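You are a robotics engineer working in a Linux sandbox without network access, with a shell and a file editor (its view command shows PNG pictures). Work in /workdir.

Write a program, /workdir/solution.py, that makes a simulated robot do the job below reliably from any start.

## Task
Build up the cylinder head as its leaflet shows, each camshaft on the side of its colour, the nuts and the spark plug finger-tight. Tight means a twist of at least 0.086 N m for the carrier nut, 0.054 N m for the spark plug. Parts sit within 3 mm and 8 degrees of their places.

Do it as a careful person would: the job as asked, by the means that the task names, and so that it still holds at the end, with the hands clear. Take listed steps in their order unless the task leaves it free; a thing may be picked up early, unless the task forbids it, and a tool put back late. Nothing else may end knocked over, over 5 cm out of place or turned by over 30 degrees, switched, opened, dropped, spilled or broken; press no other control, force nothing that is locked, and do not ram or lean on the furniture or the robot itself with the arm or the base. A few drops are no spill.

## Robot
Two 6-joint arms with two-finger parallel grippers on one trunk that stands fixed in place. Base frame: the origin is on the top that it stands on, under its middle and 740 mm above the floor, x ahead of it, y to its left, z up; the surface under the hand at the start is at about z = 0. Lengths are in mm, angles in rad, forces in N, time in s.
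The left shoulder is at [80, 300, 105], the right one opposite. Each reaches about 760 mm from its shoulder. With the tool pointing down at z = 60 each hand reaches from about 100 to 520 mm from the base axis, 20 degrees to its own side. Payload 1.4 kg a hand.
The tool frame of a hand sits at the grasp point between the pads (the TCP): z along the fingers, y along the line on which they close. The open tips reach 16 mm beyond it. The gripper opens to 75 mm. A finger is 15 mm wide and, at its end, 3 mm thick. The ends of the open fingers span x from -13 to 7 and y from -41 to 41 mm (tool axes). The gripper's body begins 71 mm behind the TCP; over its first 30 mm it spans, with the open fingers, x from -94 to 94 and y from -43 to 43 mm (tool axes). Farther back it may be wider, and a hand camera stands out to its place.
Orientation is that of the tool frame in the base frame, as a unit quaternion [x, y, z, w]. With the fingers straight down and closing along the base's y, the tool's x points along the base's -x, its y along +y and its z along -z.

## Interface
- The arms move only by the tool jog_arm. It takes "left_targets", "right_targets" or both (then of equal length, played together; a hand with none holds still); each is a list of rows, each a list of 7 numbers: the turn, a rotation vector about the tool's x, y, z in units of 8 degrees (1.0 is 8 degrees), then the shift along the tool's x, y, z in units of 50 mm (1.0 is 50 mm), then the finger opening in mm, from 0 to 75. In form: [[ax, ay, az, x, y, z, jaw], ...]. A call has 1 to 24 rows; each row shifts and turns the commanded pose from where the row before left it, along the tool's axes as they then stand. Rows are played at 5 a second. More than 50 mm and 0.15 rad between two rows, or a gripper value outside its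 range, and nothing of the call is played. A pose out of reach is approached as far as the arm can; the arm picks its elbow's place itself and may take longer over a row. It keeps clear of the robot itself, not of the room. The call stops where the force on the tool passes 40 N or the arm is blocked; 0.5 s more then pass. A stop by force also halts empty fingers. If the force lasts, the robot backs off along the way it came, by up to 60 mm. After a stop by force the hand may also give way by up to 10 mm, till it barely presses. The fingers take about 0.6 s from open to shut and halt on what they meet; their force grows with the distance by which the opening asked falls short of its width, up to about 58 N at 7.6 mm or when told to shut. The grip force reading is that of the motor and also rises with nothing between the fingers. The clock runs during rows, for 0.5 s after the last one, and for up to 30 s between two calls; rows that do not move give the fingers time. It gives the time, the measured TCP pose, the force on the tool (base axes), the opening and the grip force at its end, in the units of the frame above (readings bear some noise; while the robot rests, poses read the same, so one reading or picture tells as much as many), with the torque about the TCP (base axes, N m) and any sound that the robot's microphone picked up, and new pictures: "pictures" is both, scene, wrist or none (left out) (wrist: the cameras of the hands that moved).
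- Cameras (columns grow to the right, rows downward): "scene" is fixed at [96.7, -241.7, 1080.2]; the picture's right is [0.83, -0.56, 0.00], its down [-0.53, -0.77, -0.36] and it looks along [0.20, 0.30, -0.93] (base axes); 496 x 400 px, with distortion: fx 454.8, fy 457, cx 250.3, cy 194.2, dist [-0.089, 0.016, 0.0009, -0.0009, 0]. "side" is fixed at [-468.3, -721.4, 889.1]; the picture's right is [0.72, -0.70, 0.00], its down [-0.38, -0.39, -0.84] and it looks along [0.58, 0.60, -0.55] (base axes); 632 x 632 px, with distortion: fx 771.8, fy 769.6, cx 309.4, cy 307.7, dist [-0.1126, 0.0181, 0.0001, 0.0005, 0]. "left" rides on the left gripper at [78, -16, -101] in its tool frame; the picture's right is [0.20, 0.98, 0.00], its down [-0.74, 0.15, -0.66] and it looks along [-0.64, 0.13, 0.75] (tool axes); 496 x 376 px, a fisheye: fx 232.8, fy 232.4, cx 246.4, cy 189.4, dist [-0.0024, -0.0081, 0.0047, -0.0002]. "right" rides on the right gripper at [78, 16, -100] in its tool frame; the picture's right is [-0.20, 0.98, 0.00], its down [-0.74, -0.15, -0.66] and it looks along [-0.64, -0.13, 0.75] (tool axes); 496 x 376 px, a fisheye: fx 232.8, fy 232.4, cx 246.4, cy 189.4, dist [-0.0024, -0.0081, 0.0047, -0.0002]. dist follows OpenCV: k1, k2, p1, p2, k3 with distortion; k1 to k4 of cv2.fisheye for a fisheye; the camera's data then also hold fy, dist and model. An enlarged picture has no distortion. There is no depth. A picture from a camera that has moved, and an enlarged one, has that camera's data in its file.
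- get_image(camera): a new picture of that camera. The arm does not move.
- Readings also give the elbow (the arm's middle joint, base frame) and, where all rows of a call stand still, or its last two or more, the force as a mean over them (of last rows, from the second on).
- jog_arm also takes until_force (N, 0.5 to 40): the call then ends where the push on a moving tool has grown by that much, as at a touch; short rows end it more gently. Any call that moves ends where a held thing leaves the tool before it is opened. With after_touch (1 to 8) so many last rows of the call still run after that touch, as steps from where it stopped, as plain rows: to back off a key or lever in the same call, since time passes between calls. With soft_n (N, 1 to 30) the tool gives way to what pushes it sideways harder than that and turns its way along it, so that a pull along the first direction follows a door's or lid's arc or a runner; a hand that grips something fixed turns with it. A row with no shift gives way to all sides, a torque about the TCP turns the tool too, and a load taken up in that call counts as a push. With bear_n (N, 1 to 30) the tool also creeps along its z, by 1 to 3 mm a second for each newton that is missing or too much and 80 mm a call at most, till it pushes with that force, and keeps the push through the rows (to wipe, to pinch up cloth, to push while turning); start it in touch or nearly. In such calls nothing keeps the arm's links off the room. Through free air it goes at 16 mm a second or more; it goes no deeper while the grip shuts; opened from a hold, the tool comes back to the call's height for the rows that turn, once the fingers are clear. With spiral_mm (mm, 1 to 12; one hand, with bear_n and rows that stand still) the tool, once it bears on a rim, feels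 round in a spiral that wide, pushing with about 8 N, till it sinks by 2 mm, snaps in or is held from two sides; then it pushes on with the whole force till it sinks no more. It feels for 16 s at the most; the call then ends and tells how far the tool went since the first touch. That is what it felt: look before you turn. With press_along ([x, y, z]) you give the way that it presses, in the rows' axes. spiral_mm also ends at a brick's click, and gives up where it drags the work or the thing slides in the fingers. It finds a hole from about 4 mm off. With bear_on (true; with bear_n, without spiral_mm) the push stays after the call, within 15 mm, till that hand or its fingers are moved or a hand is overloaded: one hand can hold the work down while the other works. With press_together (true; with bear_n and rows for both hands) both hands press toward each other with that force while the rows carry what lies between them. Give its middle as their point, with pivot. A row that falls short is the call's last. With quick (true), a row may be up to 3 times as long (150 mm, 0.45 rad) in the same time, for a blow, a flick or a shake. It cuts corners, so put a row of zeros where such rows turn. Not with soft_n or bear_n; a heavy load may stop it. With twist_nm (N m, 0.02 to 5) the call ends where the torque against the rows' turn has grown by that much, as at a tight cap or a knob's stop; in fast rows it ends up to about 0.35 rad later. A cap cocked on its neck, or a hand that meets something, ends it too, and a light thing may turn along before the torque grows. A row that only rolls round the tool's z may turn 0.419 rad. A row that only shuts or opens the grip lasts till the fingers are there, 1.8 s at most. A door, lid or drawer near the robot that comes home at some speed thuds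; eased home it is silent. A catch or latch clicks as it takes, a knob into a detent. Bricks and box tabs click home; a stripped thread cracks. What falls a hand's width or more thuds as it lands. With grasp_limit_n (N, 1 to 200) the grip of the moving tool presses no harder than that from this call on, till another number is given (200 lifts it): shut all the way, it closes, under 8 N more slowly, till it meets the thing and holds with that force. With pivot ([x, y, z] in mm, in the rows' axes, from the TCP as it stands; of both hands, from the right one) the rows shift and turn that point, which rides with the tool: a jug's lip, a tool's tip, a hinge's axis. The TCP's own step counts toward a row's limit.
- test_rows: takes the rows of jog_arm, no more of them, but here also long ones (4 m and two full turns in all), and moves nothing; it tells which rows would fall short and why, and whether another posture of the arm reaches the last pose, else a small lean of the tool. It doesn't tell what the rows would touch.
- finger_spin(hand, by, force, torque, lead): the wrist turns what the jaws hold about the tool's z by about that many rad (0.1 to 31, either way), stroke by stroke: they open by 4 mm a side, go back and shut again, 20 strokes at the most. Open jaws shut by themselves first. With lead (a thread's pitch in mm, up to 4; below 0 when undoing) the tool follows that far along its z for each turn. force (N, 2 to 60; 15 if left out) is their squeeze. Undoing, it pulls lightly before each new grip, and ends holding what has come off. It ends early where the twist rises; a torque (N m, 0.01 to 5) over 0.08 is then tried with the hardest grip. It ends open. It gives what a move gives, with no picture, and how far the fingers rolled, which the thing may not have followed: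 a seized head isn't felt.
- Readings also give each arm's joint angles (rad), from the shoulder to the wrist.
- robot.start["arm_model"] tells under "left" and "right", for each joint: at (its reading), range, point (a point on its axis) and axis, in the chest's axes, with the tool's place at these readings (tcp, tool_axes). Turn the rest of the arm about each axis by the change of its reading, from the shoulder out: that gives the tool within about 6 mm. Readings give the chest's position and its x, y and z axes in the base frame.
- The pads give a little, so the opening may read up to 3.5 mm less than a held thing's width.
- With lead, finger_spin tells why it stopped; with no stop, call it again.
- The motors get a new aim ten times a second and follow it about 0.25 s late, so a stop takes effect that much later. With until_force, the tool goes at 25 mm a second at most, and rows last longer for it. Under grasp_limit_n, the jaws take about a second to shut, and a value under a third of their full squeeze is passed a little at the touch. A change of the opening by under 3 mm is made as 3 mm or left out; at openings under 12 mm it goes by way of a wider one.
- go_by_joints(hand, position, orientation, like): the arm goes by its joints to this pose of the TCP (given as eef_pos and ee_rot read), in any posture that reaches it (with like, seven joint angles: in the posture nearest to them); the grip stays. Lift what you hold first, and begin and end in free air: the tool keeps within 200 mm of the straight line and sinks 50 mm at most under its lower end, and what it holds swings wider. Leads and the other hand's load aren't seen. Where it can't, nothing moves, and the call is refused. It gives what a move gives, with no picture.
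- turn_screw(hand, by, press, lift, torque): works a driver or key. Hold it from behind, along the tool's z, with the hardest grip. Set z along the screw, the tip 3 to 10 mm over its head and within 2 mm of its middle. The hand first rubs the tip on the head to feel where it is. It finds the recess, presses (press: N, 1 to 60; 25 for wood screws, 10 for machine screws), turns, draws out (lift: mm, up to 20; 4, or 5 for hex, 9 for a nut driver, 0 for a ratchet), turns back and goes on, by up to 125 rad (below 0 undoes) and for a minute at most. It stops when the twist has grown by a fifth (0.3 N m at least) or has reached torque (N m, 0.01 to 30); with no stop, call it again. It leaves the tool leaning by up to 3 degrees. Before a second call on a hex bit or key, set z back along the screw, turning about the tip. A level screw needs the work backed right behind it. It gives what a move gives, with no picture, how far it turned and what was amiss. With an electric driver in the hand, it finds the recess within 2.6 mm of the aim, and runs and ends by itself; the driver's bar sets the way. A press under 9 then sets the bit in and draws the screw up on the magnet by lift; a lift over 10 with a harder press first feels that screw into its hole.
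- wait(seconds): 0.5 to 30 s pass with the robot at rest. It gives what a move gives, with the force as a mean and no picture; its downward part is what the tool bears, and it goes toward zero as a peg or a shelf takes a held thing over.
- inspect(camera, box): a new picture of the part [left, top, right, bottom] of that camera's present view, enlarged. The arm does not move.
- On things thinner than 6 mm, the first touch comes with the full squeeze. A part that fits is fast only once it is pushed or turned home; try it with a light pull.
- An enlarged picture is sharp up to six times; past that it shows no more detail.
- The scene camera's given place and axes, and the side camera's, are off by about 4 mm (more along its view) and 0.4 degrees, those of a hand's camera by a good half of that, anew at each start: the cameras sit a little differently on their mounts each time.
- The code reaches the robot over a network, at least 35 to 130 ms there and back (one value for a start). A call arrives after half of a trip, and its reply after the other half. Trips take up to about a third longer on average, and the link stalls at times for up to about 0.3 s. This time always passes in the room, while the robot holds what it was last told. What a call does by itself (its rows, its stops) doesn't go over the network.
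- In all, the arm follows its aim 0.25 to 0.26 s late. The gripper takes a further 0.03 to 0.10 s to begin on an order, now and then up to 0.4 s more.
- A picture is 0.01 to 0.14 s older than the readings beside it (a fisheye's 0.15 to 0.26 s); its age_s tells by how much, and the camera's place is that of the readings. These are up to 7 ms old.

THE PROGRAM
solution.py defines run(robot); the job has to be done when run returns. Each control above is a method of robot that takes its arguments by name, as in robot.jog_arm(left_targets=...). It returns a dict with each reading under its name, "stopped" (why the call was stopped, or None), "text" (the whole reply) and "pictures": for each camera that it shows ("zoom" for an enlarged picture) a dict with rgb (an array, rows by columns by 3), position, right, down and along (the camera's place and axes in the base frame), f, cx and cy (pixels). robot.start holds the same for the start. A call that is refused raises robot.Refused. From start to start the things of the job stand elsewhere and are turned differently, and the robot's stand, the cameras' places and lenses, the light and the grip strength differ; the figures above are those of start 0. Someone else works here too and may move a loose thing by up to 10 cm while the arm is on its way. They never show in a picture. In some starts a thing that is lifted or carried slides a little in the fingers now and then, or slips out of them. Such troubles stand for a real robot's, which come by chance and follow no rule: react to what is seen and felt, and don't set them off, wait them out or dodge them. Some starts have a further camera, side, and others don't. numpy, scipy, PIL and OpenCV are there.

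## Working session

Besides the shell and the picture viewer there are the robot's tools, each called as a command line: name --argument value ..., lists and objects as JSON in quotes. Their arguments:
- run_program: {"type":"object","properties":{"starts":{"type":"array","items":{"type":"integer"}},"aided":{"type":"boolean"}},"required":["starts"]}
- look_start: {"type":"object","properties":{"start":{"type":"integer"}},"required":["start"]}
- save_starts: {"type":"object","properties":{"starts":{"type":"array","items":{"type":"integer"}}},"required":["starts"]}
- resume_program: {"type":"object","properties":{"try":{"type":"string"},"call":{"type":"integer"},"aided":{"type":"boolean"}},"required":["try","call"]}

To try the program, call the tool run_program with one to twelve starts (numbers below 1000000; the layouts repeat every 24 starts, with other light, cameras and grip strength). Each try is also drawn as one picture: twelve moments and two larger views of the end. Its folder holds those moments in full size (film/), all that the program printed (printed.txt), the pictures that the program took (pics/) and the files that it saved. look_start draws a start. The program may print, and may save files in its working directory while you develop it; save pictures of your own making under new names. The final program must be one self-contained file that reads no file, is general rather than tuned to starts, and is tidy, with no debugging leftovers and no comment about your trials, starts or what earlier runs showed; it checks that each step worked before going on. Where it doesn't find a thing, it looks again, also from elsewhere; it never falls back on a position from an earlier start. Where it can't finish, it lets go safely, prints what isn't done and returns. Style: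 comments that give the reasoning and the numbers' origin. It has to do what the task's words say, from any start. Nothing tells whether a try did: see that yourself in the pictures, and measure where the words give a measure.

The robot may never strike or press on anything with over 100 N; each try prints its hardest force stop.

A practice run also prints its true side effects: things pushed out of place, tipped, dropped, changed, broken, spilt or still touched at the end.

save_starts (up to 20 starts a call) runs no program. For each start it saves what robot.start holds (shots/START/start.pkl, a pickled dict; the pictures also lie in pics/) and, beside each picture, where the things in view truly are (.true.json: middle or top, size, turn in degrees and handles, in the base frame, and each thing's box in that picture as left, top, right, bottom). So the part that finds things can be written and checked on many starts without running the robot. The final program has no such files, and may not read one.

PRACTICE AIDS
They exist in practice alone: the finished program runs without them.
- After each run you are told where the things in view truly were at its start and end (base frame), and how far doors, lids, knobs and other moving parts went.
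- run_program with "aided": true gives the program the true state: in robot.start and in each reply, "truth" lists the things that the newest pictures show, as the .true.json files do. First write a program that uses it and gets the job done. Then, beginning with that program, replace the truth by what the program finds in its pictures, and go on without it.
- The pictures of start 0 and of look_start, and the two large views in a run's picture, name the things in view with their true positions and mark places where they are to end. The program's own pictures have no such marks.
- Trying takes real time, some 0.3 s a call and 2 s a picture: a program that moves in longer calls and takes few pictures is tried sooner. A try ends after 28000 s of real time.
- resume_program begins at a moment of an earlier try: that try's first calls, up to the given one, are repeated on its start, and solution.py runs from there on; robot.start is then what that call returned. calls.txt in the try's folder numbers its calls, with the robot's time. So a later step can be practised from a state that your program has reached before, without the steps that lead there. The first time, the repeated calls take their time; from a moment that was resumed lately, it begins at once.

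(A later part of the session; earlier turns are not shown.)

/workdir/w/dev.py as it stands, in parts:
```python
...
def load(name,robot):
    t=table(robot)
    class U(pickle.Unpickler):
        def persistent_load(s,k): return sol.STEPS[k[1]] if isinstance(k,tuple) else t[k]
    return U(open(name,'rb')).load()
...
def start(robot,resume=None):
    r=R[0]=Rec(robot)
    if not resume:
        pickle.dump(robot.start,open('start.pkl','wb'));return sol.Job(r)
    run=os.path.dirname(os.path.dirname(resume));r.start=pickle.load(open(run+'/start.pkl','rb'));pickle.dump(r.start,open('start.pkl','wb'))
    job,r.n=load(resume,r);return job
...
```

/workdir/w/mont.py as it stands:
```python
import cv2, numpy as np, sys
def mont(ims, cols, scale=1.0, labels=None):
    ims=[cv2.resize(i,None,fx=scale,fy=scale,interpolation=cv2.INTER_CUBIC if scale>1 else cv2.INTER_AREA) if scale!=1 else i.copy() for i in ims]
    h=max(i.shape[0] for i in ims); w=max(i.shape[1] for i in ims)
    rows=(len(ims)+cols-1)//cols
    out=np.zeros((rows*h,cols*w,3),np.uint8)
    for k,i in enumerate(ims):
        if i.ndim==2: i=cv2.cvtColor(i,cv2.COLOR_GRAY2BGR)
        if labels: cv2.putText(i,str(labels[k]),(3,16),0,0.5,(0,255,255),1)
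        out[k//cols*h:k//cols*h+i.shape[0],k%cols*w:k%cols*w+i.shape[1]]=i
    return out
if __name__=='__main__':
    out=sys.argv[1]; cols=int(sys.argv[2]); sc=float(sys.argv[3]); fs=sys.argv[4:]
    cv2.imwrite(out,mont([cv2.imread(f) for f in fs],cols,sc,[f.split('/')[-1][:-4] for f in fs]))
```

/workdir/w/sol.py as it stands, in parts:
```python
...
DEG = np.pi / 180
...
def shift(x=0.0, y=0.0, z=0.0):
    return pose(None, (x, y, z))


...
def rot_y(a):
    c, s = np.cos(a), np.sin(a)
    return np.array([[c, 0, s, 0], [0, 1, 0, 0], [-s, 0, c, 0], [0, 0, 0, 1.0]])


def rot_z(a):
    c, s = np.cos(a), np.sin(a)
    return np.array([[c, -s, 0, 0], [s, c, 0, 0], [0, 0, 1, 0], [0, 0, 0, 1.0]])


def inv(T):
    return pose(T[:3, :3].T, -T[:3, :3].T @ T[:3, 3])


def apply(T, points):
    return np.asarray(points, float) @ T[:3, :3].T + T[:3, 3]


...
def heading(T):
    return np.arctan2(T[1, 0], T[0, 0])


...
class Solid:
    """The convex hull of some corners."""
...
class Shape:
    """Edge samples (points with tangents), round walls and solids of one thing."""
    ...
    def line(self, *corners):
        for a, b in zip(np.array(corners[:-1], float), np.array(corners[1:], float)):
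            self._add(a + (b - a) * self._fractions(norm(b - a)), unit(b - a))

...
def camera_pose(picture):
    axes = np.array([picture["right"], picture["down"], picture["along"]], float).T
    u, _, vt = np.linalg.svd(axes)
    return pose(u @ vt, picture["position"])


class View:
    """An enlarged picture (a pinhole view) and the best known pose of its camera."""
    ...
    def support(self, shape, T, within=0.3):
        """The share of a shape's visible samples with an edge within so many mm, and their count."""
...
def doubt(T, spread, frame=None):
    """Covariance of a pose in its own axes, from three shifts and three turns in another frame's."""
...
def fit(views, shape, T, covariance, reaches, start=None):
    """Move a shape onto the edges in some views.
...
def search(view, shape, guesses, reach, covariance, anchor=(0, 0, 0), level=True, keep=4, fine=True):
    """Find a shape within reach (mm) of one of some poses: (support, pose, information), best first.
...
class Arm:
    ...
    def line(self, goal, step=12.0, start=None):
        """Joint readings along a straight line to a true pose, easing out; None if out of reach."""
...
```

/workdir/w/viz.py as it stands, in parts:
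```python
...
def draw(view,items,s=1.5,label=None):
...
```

View /tmp/m.jpg

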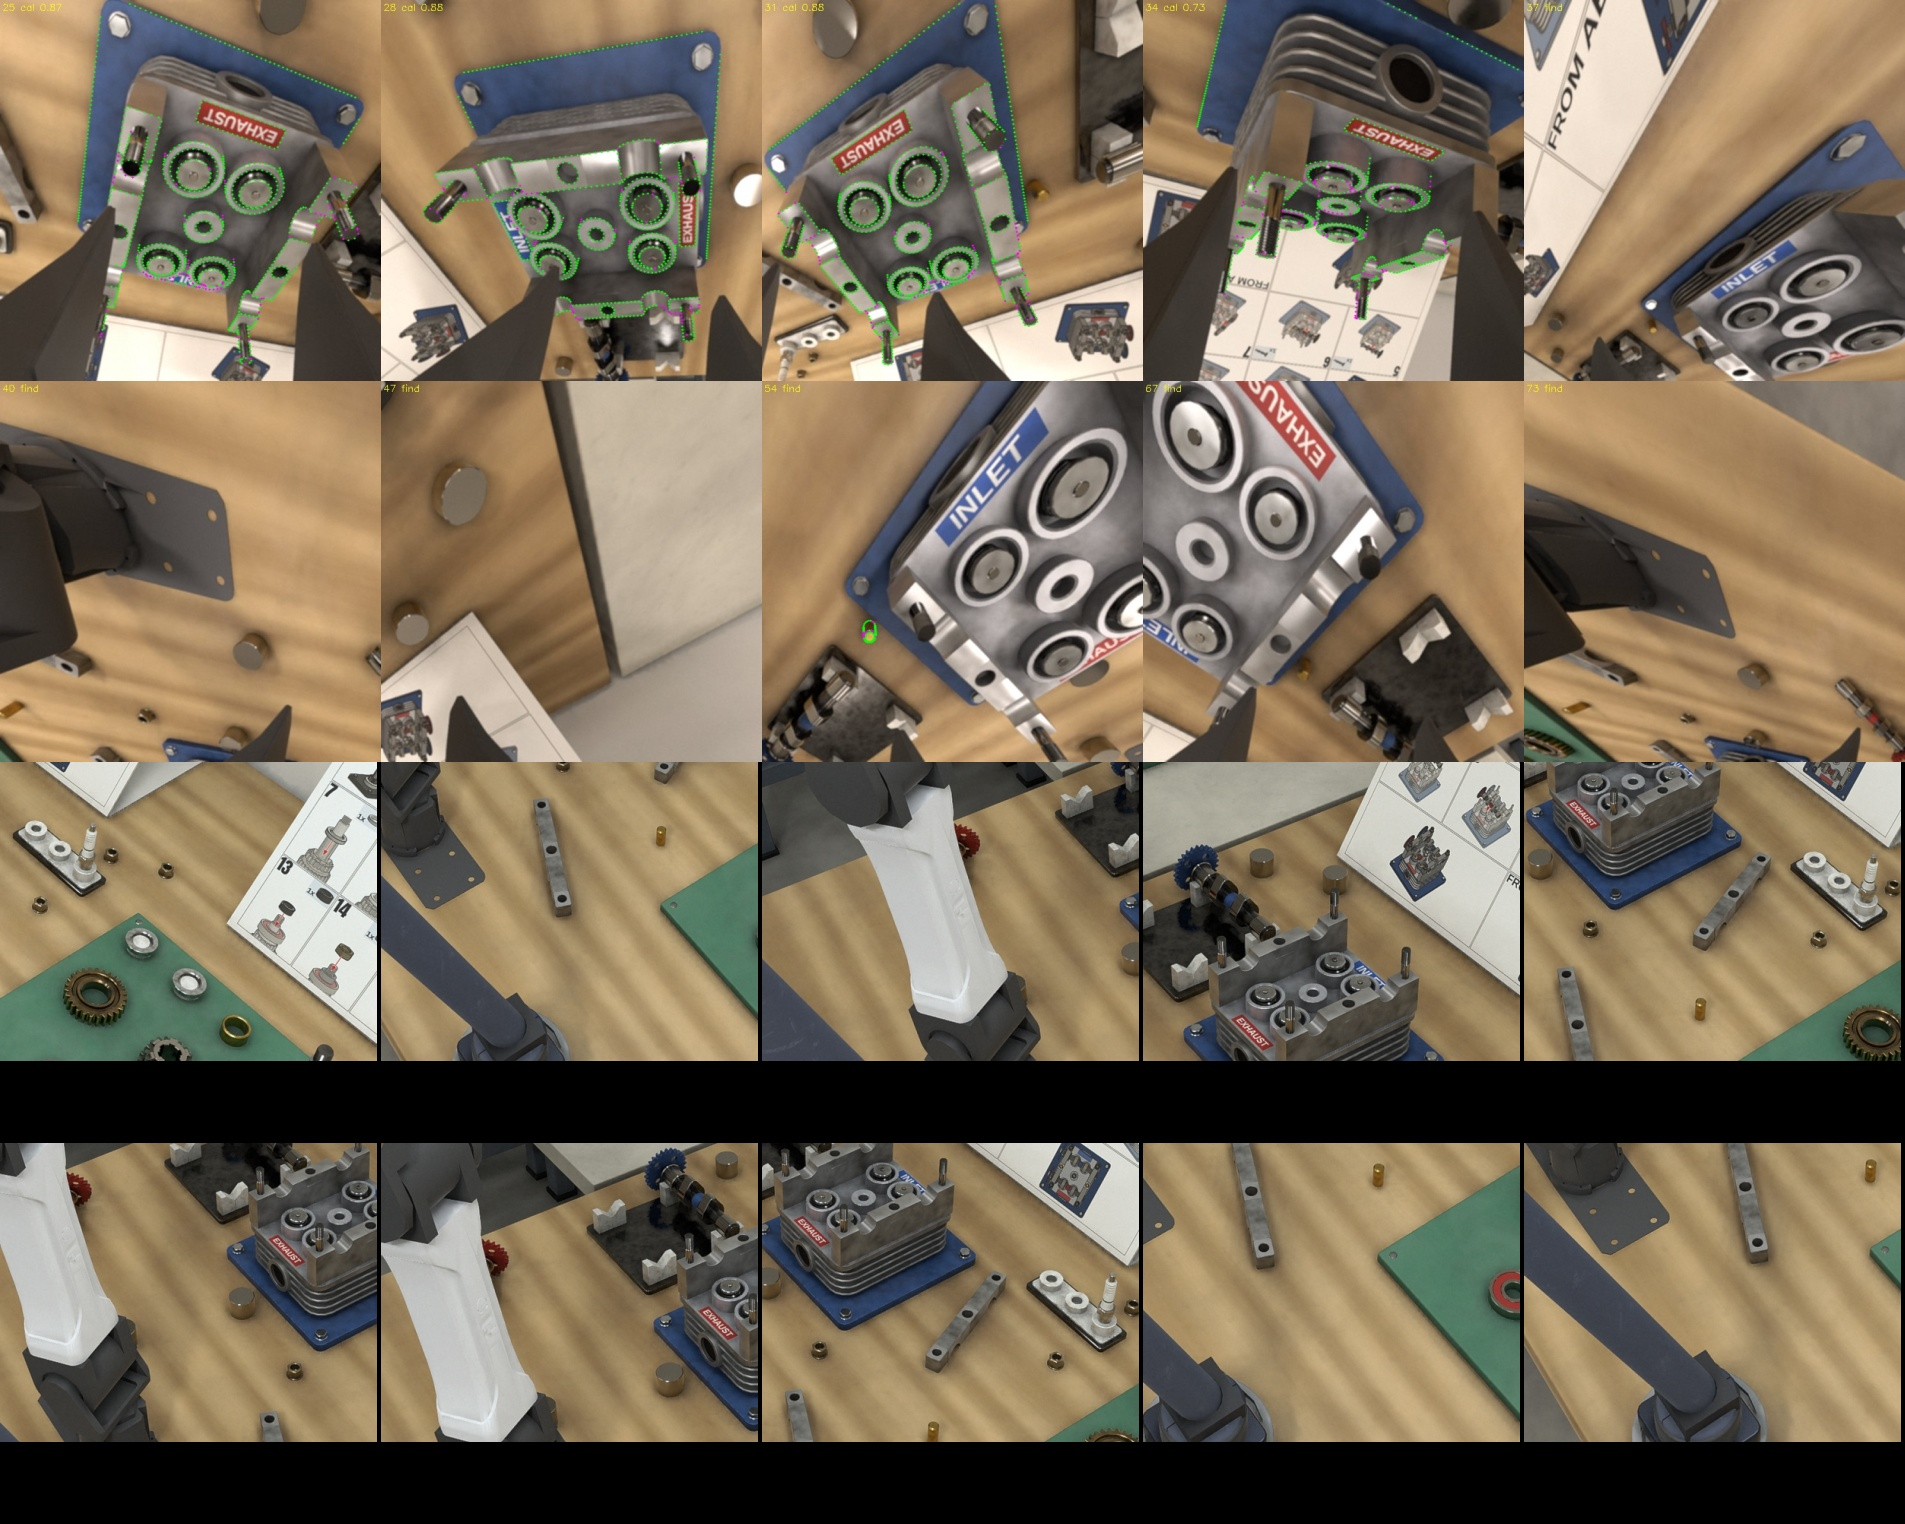

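```bash
cd /workdir/w; cat > leaf.py <<'E'
import pickle,cv2,numpy as np,sys,viz
from sol import *
from mont import mont
np.set_printoptions(precision=1,suppress=True)
H=pickle.load(open('heads.pkl','rb'));H[2]=shift(318,320)
def und(p):
    K=np.array([[p['f'],0,p['cx']],[0,p['fy'],p['cy']],[0,0,1]]);K2=np.array([[p['f'],0,p['cx']],[0,p['f'],p['cy']],[0,0,1]])
    return View(dict(rgb=cv2.undistort(p['rgb'],K,np.array(p['dist']),None,K2),f=p['f'],cx=p['cx'],cy=p['cy']),camera_pose(p))
def card(W,Hh,a,z0=2):
    s=Shape(8.);T=shift(z=z0)@rot_y(a*DEG);s.line(*apply(T,[(0,-W/2,0),(0,W/2,0),(0,W/2,Hh),(0,-W/2,Hh),(0,-W/2,0)]));s.solids.append(Solid([(200,0,0),(201,0,0),(200,1,0),(200,0,1)]));return s
if __name__=='__main__':
  ims=[];data=[]
  for s in range(24):
    st=pickle.load(open(f'../shots/{s}/start.pkl','rb'));v=und(st['pictures']['side']);h=shift(*H[s][:2,3]);C=card(420,297,30)
    su,T,_=search(v,C,[h@shift(205,y)@rot_z(a*DEG) for y in(0,80) for a in(-6,-3,0,3,6)],70,lambda T:doubt(T,[15,15,5,.003,.003,.05]),(70,0,130))[0]
    data.append((v,T));print(s,round(su,2),(inv(h)@T)[:3,3],round(heading(T)/DEG,1),end=' | ')
  for W,Hh,a in((420,297,30),(410,297,30),(430,297,30),(420,307,30),(420,287,30),(420,297,27),(420,297,33)):
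    C=card(W,Hh,a);print(W,Hh,a,np.mean([v.support(C,fit([v],C,T,doubt(T,[15,15,5,.003,.003,.05]),[12,8,5,3])[0],2)[0] for v,T in data]))
  cv2.imwrite('/tmp/m.jpg',mont([viz.draw(v,[(card(420,297,30),T)],1) for v,T in data[:6]],3,.8))
E
python3 leaf.py
```

```text
0 0.78 [232.9   6.7  -2.2] 0.2 | 1 0.77 [217.4  38.3  -5.5] -1.9 | 2 0.7 [169.8  43.4  10.2] 0.3 | 3 0.7 [198.8  18.1 -11.8] -0.1 | 4 0.85 [210.4   3.2   8.7] -0.1 | 5 0.75 [197.6  44.   13.8] -1.9 | 6 0.61 [205.5 -39.7   1.2] 0.9 | 7 0.75 [226.4  35.1  -4.1] -1.0 | 8 1.0 [204.6  26.1   4.1] 1.3 | 9 0.79 [202.9 -17.2  -3.6] 0.4 | 10 1.0 [200.6  54.8   3.5] 0.4 | 11 0.8 [194.2  13.4 -10.5] 2.0 | 12 0.93 [187.6  61.6  11.2] 2.5 | 13 0.66 [240.4  21.   -1.9] -0.2 | 14 0.88 [198.5 -30.   -4. ] 0.5 | 15 0.8 [222.3  81.7  -1.5] 1.6 | 16 0.65 [221.5  14.8  -4. ] -0.3 | 17 0.84 [196.9   1.9   0.5] -2.5 | 18 0.99 [189.4 -35.3  15.6] -2.5 | 19 0.89 [203.8  35.9   5. ] -1.8 | 20 0.59 [209.6   3.2   3.9] 0.2 | 21 0.99 [204.3  -2.6  13.8] -0.6 | 22 0.35 [201.  -38.6   2.2] 0.8 | 23 0.85 [189.1 -22.  -10.9] -1.9 | 420 297 30 0.8088045446053534
410 297 30 0.7756191915989518
430 297 30 0.8003107892278013
420 307 30 0.8091551943143528
420 287 30 0.695717418037986
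420 297 27 0.6485382714078413
420 297 33 0.6776679332703566
```

View /tmp/m.jpg

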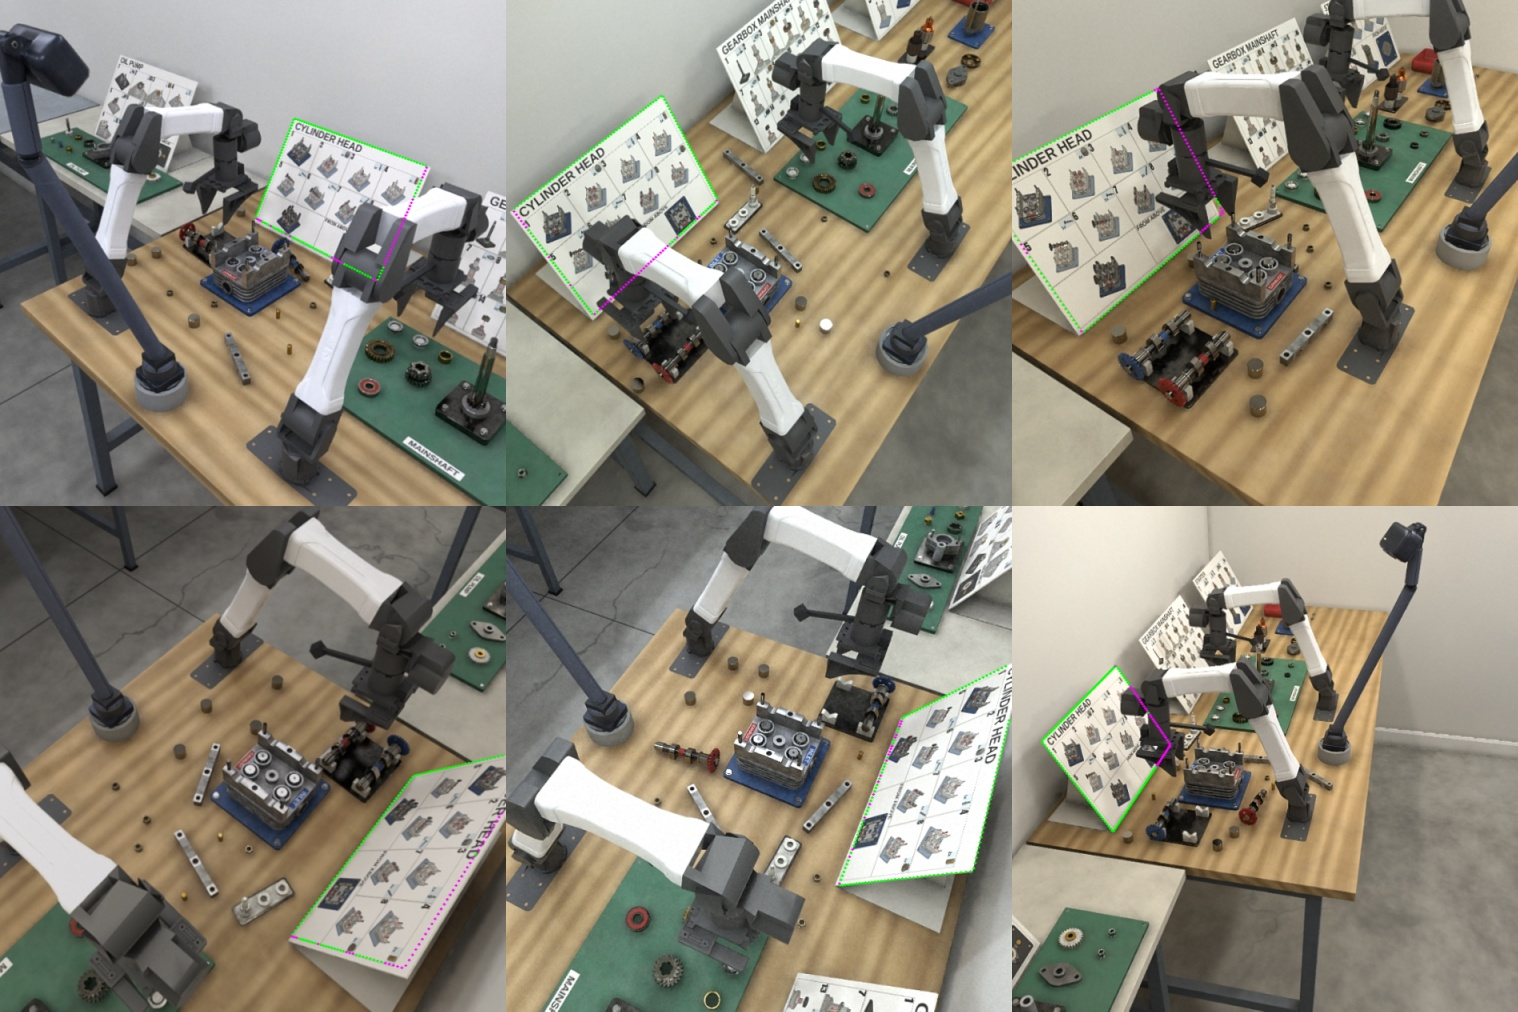

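```bash
cd /workdir; ls; wc -l src/*.py; cat build.sh; cat src/00_head.py src/10_geometry.py
```

```text
build.sh
pics
runs
shots
solution.py
src
start0
w
    10 src/00_head.py
    77 src/10_geometry.py
   150 src/20_shape.py
   189 src/25_models.py
   251 src/30_view.py
   293 src/40_arm.py
   107 src/45_space.py
    38 src/50_calibrate.py
    99 src/55_kinds.py
   191 src/60_survey.py
    89 src/65_world.py
   208 src/70_plan.py
    62 src/75_closeup.py
   461 src/80_job.py
  2225 total
#!/bin/bash
cd /workdir; cat src/*.py > w/sol.py; grep -v '# DEV$' w/sol.py > w/final.py
"""Build up the cylinder head."""
import itertools
import math
from functools import cached_property, lru_cache

import cv2
import numpy as np
from scipy.optimize import least_squares
from scipy.spatial import ConvexHull
from scipy.spatial.transform import Rotation

# ---------------------------------------------------------------------------
# Geometry. Poses are 4 x 4 matrices, lengths mm, angles rad.
# ---------------------------------------------------------------------------
DEG = np.pi / 180
EX, EY, EZ = np.eye(3)


def pose(rot=None, pos=(0, 0, 0)):
    T = np.eye(4)
    if rot is not None:
        T[:3, :3] = rot
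    T[:3, 3] = pos
    return T


def shift(x=0.0, y=0.0, z=0.0):
    return pose(None, (x, y, z))


def rot_x(a):
    c, s = np.cos(a), np.sin(a)
    return np.array([[1, 0, 0, 0], [0, c, -s, 0], [0, s, c, 0], [0, 0, 0, 1.0]])


def rot_y(a):
    c, s = np.cos(a), np.sin(a)
    return np.array([[c, 0, s, 0], [0, 1, 0, 0], [-s, 0, c, 0], [0, 0, 0, 1.0]])


def rot_z(a):
    c, s = np.cos(a), np.sin(a)
    return np.array([[c, -s, 0, 0], [s, c, 0, 0], [0, 0, 1, 0], [0, 0, 0, 1.0]])


def inv(T):
    return pose(T[:3, :3].T, -T[:3, :3].T @ T[:3, 3])


def apply(T, points):
    return np.asarray(points, float) @ T[:3, :3].T + T[:3, 3]


def from_step(step):
    """Pose of a step given as (shift, rotation vector)."""
    return pose(cv2.Rodrigues(np.array(step[3:], float))[0], step[:3])


def to_step(T):
    return np.r_[T[:3, 3], Rotation.from_matrix(T[:3, :3]).as_rotvec()]


def norm(v):
    return np.linalg.norm(v, axis=-1)


def unit(v):
    v = np.asarray(v, float)
    return v / (norm(v)[..., None] + 1e-12)


def wrap(a, period=2 * np.pi):
    return (a + period / 2) % period - period / 2


def angle_between(a, b):
    return np.arctan2(norm(np.cross(a, b)), np.dot(a, b))


def turn_onto(a, b):
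    """The least turn that takes direction a to direction b."""
    return from_step(np.r_[0, 0, 0, unit(np.cross(a, b)) * angle_between(a, b)])


def heading(T):
    return np.arctan2(T[1, 0], T[0, 0])
```

```bash
cd /workdir; cat src/20_shape.py src/25_models.py
```

```text
# ---------------------------------------------------------------------------
# Shapes: the edges that a camera sees of a thing, and convex solids that
# serve both to hide edges and to keep the hand clear of it.
# ---------------------------------------------------------------------------
def polygon(radius, sides, turn=0.0):
    a = turn + np.arange(sides) * 2 * np.pi / sides
    return radius * np.c_[np.cos(a), np.sin(a)]


class Solid:
    """The convex hull of some corners."""

    def __init__(self, corners):
        self.corners = np.asarray(corners, float)
        hull = ConvexHull(self.corners)
        planes = np.unique(hull.equations.round(6), axis=0)
        self.normals, self.offsets = planes[:, :3], planes[:, 3]
        self.triangles = self.corners[hull.simplices]
        self.low, self.high = self.corners.min(axis=0), self.corners.max(axis=0)

    def skin(self, spacing):
        """Points all over the surface, no farther apart than spacing."""
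        points = []
        for a, b, c in self.triangles:
            n = int(np.ceil(max(norm(b - a), norm(c - a), norm(c - b)) / spacing))
            i, j = np.tril_indices(n + 1)
            points.append(a + np.outer(i / n, b - a) + np.outer(j / n, c - b))
        return np.vstack(points)

    def distance(self, points):
        """How far points lie outside (a lower bound beyond corners); < 0 inside."""
        return (points @ self.normals.T + self.offsets).max(axis=1)

    def hides(self, eye, points, grow):
        """Whether the solid, grown by so much, stands between eye and points."""
        start = self.normals @ eye + self.offsets - grow
        slope = (points - eye) @ self.normals.T
        at = -start / np.where(np.abs(slope) < 1e-9, 1e-9, slope)
        enter = np.where(slope < 0, at, 0).max(axis=1)
        leave = np.where(slope >= 0, at, 1).min(axis=1)
        return np.maximum(enter, 0) < np.minimum(leave, 1)


class Shape:
    """Edge samples (points with tangents), round walls and solids of one thing."""

    def __init__(self, spacing):
        self.spacing = spacing
        self.points, self.tangents = np.zeros((0, 3)), np.zeros((0, 3))
        self.walls, self.solids = [], []

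    def _add(self, points, tangents):
        self.points = np.vstack([self.points, points])
        self.tangents = np.vstack([self.tangents, np.broadcast_to(tangents, points.shape)])

    def _fractions(self, length, least=1):
        n = max(least, int(round(round(length, 0) / self.spacing)))
        return (np.arange(n)[:, None] + 0.5) / n

    def line(self, *corners):
        for a, b in zip(np.array(corners[:-1], float), np.array(corners[1:], float)):
            self._add(a + (b - a) * self._fractions(norm(b - a)), unit(b - a))

    def arc(self, T, radius, start=0.0, end=2 * np.pi):
        """Part of a circle round the z axis of T."""
        a = start + (end - start) * self._fractions(radius * (end - start), 4)
        x, y = T[:3, 0], T[:3, 1]
        self._add(T[:3, 3] + radius * (np.cos(a) * x + np.sin(a) * y), np.cos(a) * y - np.sin(a) * x)

    def box(self, low, high):
        self.solids.append(Solid([(x, y, z) for x in (low[0], high[0]) for y in (low[1], high[1])
                                  for z in (low[2], high[2])]))

    def prism(self, T, radius, z0, z1, sides=12):
        self.solids.append(Solid(apply(T, [(x, y, z) for x, y in polygon(radius, sides) for z in (z0, z1)])))

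    def cylinder(self, T, radius, z0, z1, rims=(True, True)):
        """A cylinder round the z axis of T: its rims, its outline and its solid."""
        for z, shown in zip((z0, z1), rims):
            if shown:
                self.arc(T @ shift(z=z), radius)
        heights = z0 + (z1 - z0) * self._fractions(z1 - z0)
        self.walls.append((T[:3, 3] + heights * T[:3, 2], T[:3, 2], radius))
        self.prism(T, radius, z0, z1, 16)

    def extrusion(self, T, outline, z0, z1, uprights=True):
        """A convex outline (x, y) drawn out along the z axis of T."""
        low, high = (apply(T, [(x, y, z) for x, y in outline]) for z in (z0, z1))
        for rim in (low, high):
            self.line(*rim, rim[0])
        for ends in zip(low, high) if uprights else ():
            self.line(*ends)
        self.solids.append(Solid([*low, *high]))

    def edges(self, eye):
        """The samples that can be seen from eye, given in the shape's own frame."""
        points, tangents = [self.points], [self.tangents]
        for middles, axis, radius in self.walls:
            out = eye - middles[0]
            out -= axis * (out @ axis)
            if norm(out) > 1.5 * radius:
                c = radius / norm(out)
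                across = np.sqrt(1 - c * c) * np.cross(axis, unit(out))
                for side in (-1, 1):
                    points.append(middles + radius * (c * unit(out) + side * across))
                    tangents.append(np.broadcast_to(axis, middles.shape))
        points, tangents = np.vstack(points), np.vstack(tangents)
        seen = ~self.hides(eye, points, -0.25)
        return points[seen], tangents[seen]

    def hides(self, eye, points, grow):
        hidden = np.zeros(len(points), bool)
        middle, radius = self.ball
        along = np.maximum(unit(points - eye) @ (middle - eye), 0)
        if (norm(middle - eye) ** 2 - along ** 2 < (radius + abs(grow)) ** 2).any():
            for solid in self.solids:
                hidden |= solid.hides(eye, points, grow)
        return hidden

    def distance(self, points):
        return np.min([solid.distance(points) for solid in self.solids], axis=0)

    @cached_property
    def corners(self):
        return np.vstack([solid.corners for solid in self.solids])

    @cached_property
    def ball(self):
        middle = (self.corners.min(axis=0) + self.corners.max(axis=0)) / 2
        return middle, norm(self.corners - middle).max()

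    @cached_property
    def skin(self):
        """Points over the outer surface, about 1.5 spacings apart."""
        points = np.vstack([solid.skin(self.spacing) for solid in self.solids])
        points = points[self.distance(points) > -0.3]
        points = points[np.argsort(-points[:, 2])]          # of each cell the highest is kept
        cells = np.floor(points / (1.5 * self.spacing)).astype(int)
        return np.vstack([self.corners, points[np.unique(cells, axis=0, return_index=True)[1]]])



def unhidden(screens, eye, points, grow=1.0):
    """Which points an eye sees past some (shape, pose) pairs."""
    seen = np.ones(len(points), bool)
    for shape, T in screens:
        back = inv(T)
        seen &= ~shape.hides(apply(back, eye), apply(back, points), grow)
    return seen

# ---------------------------------------------------------------------------
# The kit, measured from enlarged pictures. The head's frame lies on the table
# under the spark plug, x toward the INLET label, y toward the sprockets.
# ---------------------------------------------------------------------------
PLATE_HALF, PLATE_TOP, DECK_TOP = 88.0, 10.0, 60.0
VALVE_X, VALVE_Y, GUIDE_TOP, VALVE_TOP = 38.0, 19.0, 75.0, 79.3
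BOSS_TOP = 73.0
WALL_Y, WALL_TOP = 52.0, 98.0
STUD_X, STUD_TOP = 61.0, 129.0
LOBE_BASE, LOBE_NOSE, LOBE_RISE = 13.7, 6.2, 13.9     # two radii, and how far their centres are apart
SIGNS = (-1, 1)


def head_shape():
    s = Shape(3.0)
    s.solids.append(Solid([(a * x, b * y, z) for a in SIGNS for b in SIGNS for z in (0, PLATE_TOP)
                           for x, y in ((PLATE_HALF, 82), (82, PLATE_HALF))]))
    s.box((-73, -62, 0), (73, 62, DECK_TOP))
    s.cylinder(np.eye(4), 12.8, DECK_TOP, BOSS_TOP, (False, True))
    s.arc(shift(z=BOSS_TOP), 5.3)
    saddle = 10.35
    for a in SIGNS:
        s.line((a * PLATE_HALF, -78, 9.4), (a * PLATE_HALF, 78, 9.4))
        s.line((-78, a * PLATE_HALF, 9.4), (78, a * PLATE_HALF, 9.4))
        s.line(*[(a * x, y, DECK_TOP) for x, y in ((59, -25), (59, 25), (71, 25), (71, -25), (59, -25))])
        y0, y1 = a * WALL_Y - 8, a * WALL_Y + 8
        s.arc(shift(0, a * WALL_Y, WALL_TOP), 5.45)
        s.box((-71, y0, DECK_TOP), (71, y1, WALL_TOP - saddle))
        for x0, x1 in ((-71, -VALVE_X - saddle), (saddle - VALVE_X, VALVE_X - saddle), (VALVE_X + saddle, 71)):
            s.box((x0, y0, DECK_TOP), (x1, y1, WALL_TOP))
            s.line(*[(x, y, WALL_TOP) for x, y in ((x0, y0), (x1, y0), (x1, y1), (x0, y1), (x0, y0))])
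        for b in SIGNS:
            s.prism(shift(b * 77, a * 77), 7.5, PLATE_TOP, 16, 6)
            s.cylinder(shift(b * STUD_X, a * WALL_Y), 3.85, WALL_TOP, STUD_TOP, (False, True))
            for y in (y0, y1):
                s.arc(shift(b * VALVE_X, y, WALL_TOP) @ rot_x(np.pi / 2), saddle, np.pi, 2 * np.pi)
            valve = shift(b * VALVE_X, a * VALVE_Y)
            s.cylinder(valve, 17.3, DECK_TOP, GUIDE_TOP, (False, True))
            s.arc(valve @ shift(z=GUIDE_TOP), 13.4)
            s.cylinder(valve, 9.45, VALVE_TOP - 3, VALVE_TOP, (False, True))
    return s


def tappet_shape(spacing):
    """Origin under the open end."""
    s = Shape(spacing)
    s.cylinder(np.eye(4), 13.0, 0, 21.4)
    s.arc(shift(z=22), 12.5)
    return s


def dowel_shape(spacing):
    s = Shape(spacing)
    s.cylinder(np.eye(4), 5.0, 1.0, 22.8)
    for z in (0, 24):
        s.arc(shift(z=z), 3.8)
    s.prism(np.eye(4), 3.7, 0, 24)
    return s


def nut_shape(spacing):
    """Origin under the flange, two corners of the hexagon on x."""
    s = Shape(spacing)
    s.cylinder(np.eye(4), 8.1, 0, 1.6)
    s.extrusion(np.eye(4), polygon(7.4, 6), 1.6, 10.4)
    s.arc(shift(z=11), 4.85)
    return s


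def plug_shape(spacing):
    """Origin at the end of the thread. The hexagon may stand any way, so it has no edges here."""
    s = Shape(spacing)
    s.cylinder(np.eye(4), 4.95, 0, 12.2, (True, False))
    s.cylinder(np.eye(4), 7.5, 12.2, 21.7, (True, False))
    s.prism(np.eye(4), 9.1, 21.7, 30.5)
    s.prism(np.eye(4), 5.3, 30.5, 65)
    s.cylinder(np.eye(4), 5.3, 35, 61, (False, False))
    for z in (39.75, 41.65):                     # the green ring
        s.arc(shift(z=z), 5.42)
    s.cylinder(np.eye(4), 3.0, 65.6, 72.6, (True, False))
    s.arc(shift(z=73), 2.6)
    return s


def carrier_shape(spacing):
    """Origin under the dowel hole, x along the bar."""
    s = Shape(spacing)
    length, width, top, saddle = 69.7, 7.7, 18.0, 10.4
    s.box((-length, -width, 0), (length, width, top))
    s.line(*[(a * length, b * width, top) for a, b in ((1, 1), (1, -1), (-1, -1), (-1, 1), (1, 1))])
    s.arc(shift(z=top), 5.55)
    for a in SIGNS:
        s.arc(shift(a * STUD_X, 0, top), 4.65)
        s.line((a * length, -width, 0), (a * length, width, 0))
        for x in (9.0, 52.4):                    # where the machined pads end
            s.line(*[(a * x, b * width, z) for b, z in ((-1, 0), (-1, top), (1, top), (1, 0))])
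        for y in (-width, width):
            s.arc(shift(a * VALVE_X, y) @ rot_x(np.pi / 2), saddle, 0, np.pi)
            s.line((a * length, y, 0), (a * (VALVE_X + saddle), y, 0))
            s.line((0, y, 0), (a * (VALVE_X - saddle), y, 0))
    return s


def camshaft_shape(spacing, any_roll=False):
    """Origin midway between the journals, y toward the sprocket, z toward the lobes' noses.

    With any_roll it has only those edges that stay as it rolls about its axis.
    """
    s = Shape(spacing)
    axis = rot_x(-np.pi / 2) @ rot_z(-np.pi / 2)
    for radius, y0, y1 in ((8.0, -64, 70.3), (10.0, -61, -43.4), (8.3, -5.6, 5.6),
                           (12.5, 40.8, 42.5), (10.0, 43.4, 61), (12.5, 61.9, 63.6)):
        s.cylinder(axis, radius, y0, y1)
    base, nose, rise = LOBE_BASE, LOBE_NOSE, LOBE_RISE
    flank = np.arccos((base - nose) / rise)
    lobe = [(base * np.cos(a), base * np.sin(a)) for a in np.linspace(flank, 2 * np.pi - flank, 14)]
    lobe += [(rise + nose * np.cos(a), nose * np.sin(a)) for a in np.linspace(-flank, flank, 7)]
    for y in (-VALVE_Y, VALVE_Y):
        s.cylinder(axis, base, y - 6, y + 6, (any_roll, any_roll))
        if not any_roll:
            s.extrusion(axis, lobe, y - 6, y + 6, uprights=False)
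    s.prism(axis, 6.0, 76.2, 80)
    if any_roll:
        s.cylinder(axis, 24.0, 70.3, 76.2)
        return s
    s.prism(axis, 25.5, 70.3, 76.2, 24)
    for y in (70.3, 76.2):
        for a, b in polygon(15.1, 4, np.pi / 4):
            s.arc(axis @ shift(a, b, y), 4.2)
    return s


def rectangle(half_x, half_y):
    return [(-half_x, -half_y), (half_x, -half_y), (half_x, half_y), (-half_x, half_y)]


def rack_shape(spacing):
    """The camshafts' rest: a plate with four V-blocks."""
    s = Shape(spacing)
    s.extrusion(np.eye(4), rectangle(66, 66), 0, 6, uprights=False)
    for a, b, c in itertools.product(SIGNS, repeat=3):
        s.extrusion(shift(a * 42, b * 52) @ rot_x(np.pi / 2),
                    [(0, 6), (c * 17, 6), (c * 17, 31), (c * 11, 31), (0, 19.5)], -6, 6)
    return s


def stand_shape(spacing):
    """The spark plug's stand: two plates with three bosses."""
    s = Shape(spacing)
    s.extrusion(np.eye(4), rectangle(56, 19), 0, 6, uprights=False)
    s.extrusion(np.eye(4), rectangle(52, 15), 6, 11, uprights=False)
    for x in (-38, 0, 38):
        s.cylinder(shift(x), 11.6, 11, 23, (False, True))
        s.arc(shift(x, 0, 23), 5.4)
    return s


# The fingers are flat blades. Each row is a height (tool z), how far the blade reaches back
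# there (tool x) and its thickness; the front edge stays at x = 6.6.
TIP_Z, BLADE_FRONT = 15.5, 6.6
BLADE = ((TIP_Z, -6.5, 2.4), (-10, -28.5, 6.9), (-31, -52, 15.5), (-46, -82, 22), (-62, -94, 23))


@lru_cache(maxsize=None)
def hand_shape(gap):
    """The gripper at an opening, in its tool frame."""
    s = Shape(1.5)
    for side in SIGNS:
        def place(x, out, z):
            return x, side * (gap / 2 + out), z
        for rows in zip(BLADE, BLADE[1:]):
            s.solids.append(Solid([place(x, out, z) for z, back, thick in rows
                                   for x in (back, BLADE_FRONT) for out in (0, thick)]))
        s.line(place(6.7, 2.13, 14.8), place(6.7, 6.5, -8.2))
        s.line(place(6.7, 9.15, -17.2), place(6.7, 18.95, -39.2))
        s.line(place(-5, 0, TIP_Z), place(5, 0, TIP_Z))
        s.line(place(-6.7, 0, 14.8), place(-25.3, 0, -9.2))
    s.box((-96, -44, -101), (10, 44, -60))
    s.box((-80, -36, -260), (-8, 36, -101))
    return s


@lru_cache(maxsize=None)
def camera_solid(name):
    """The hand's camera and its stalk, which stand out on the tool's +x side."""
    y = -16 if name == "left" else 16
    cube = [(78 + a, y + b, -105 + c) for a in (-18, 18) for b in (-18, 18) for c in (-18, 18)]
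    return Solid(cube + [(-20, b, c) for b in (-10, 10) for c in (-101, -125)])
```

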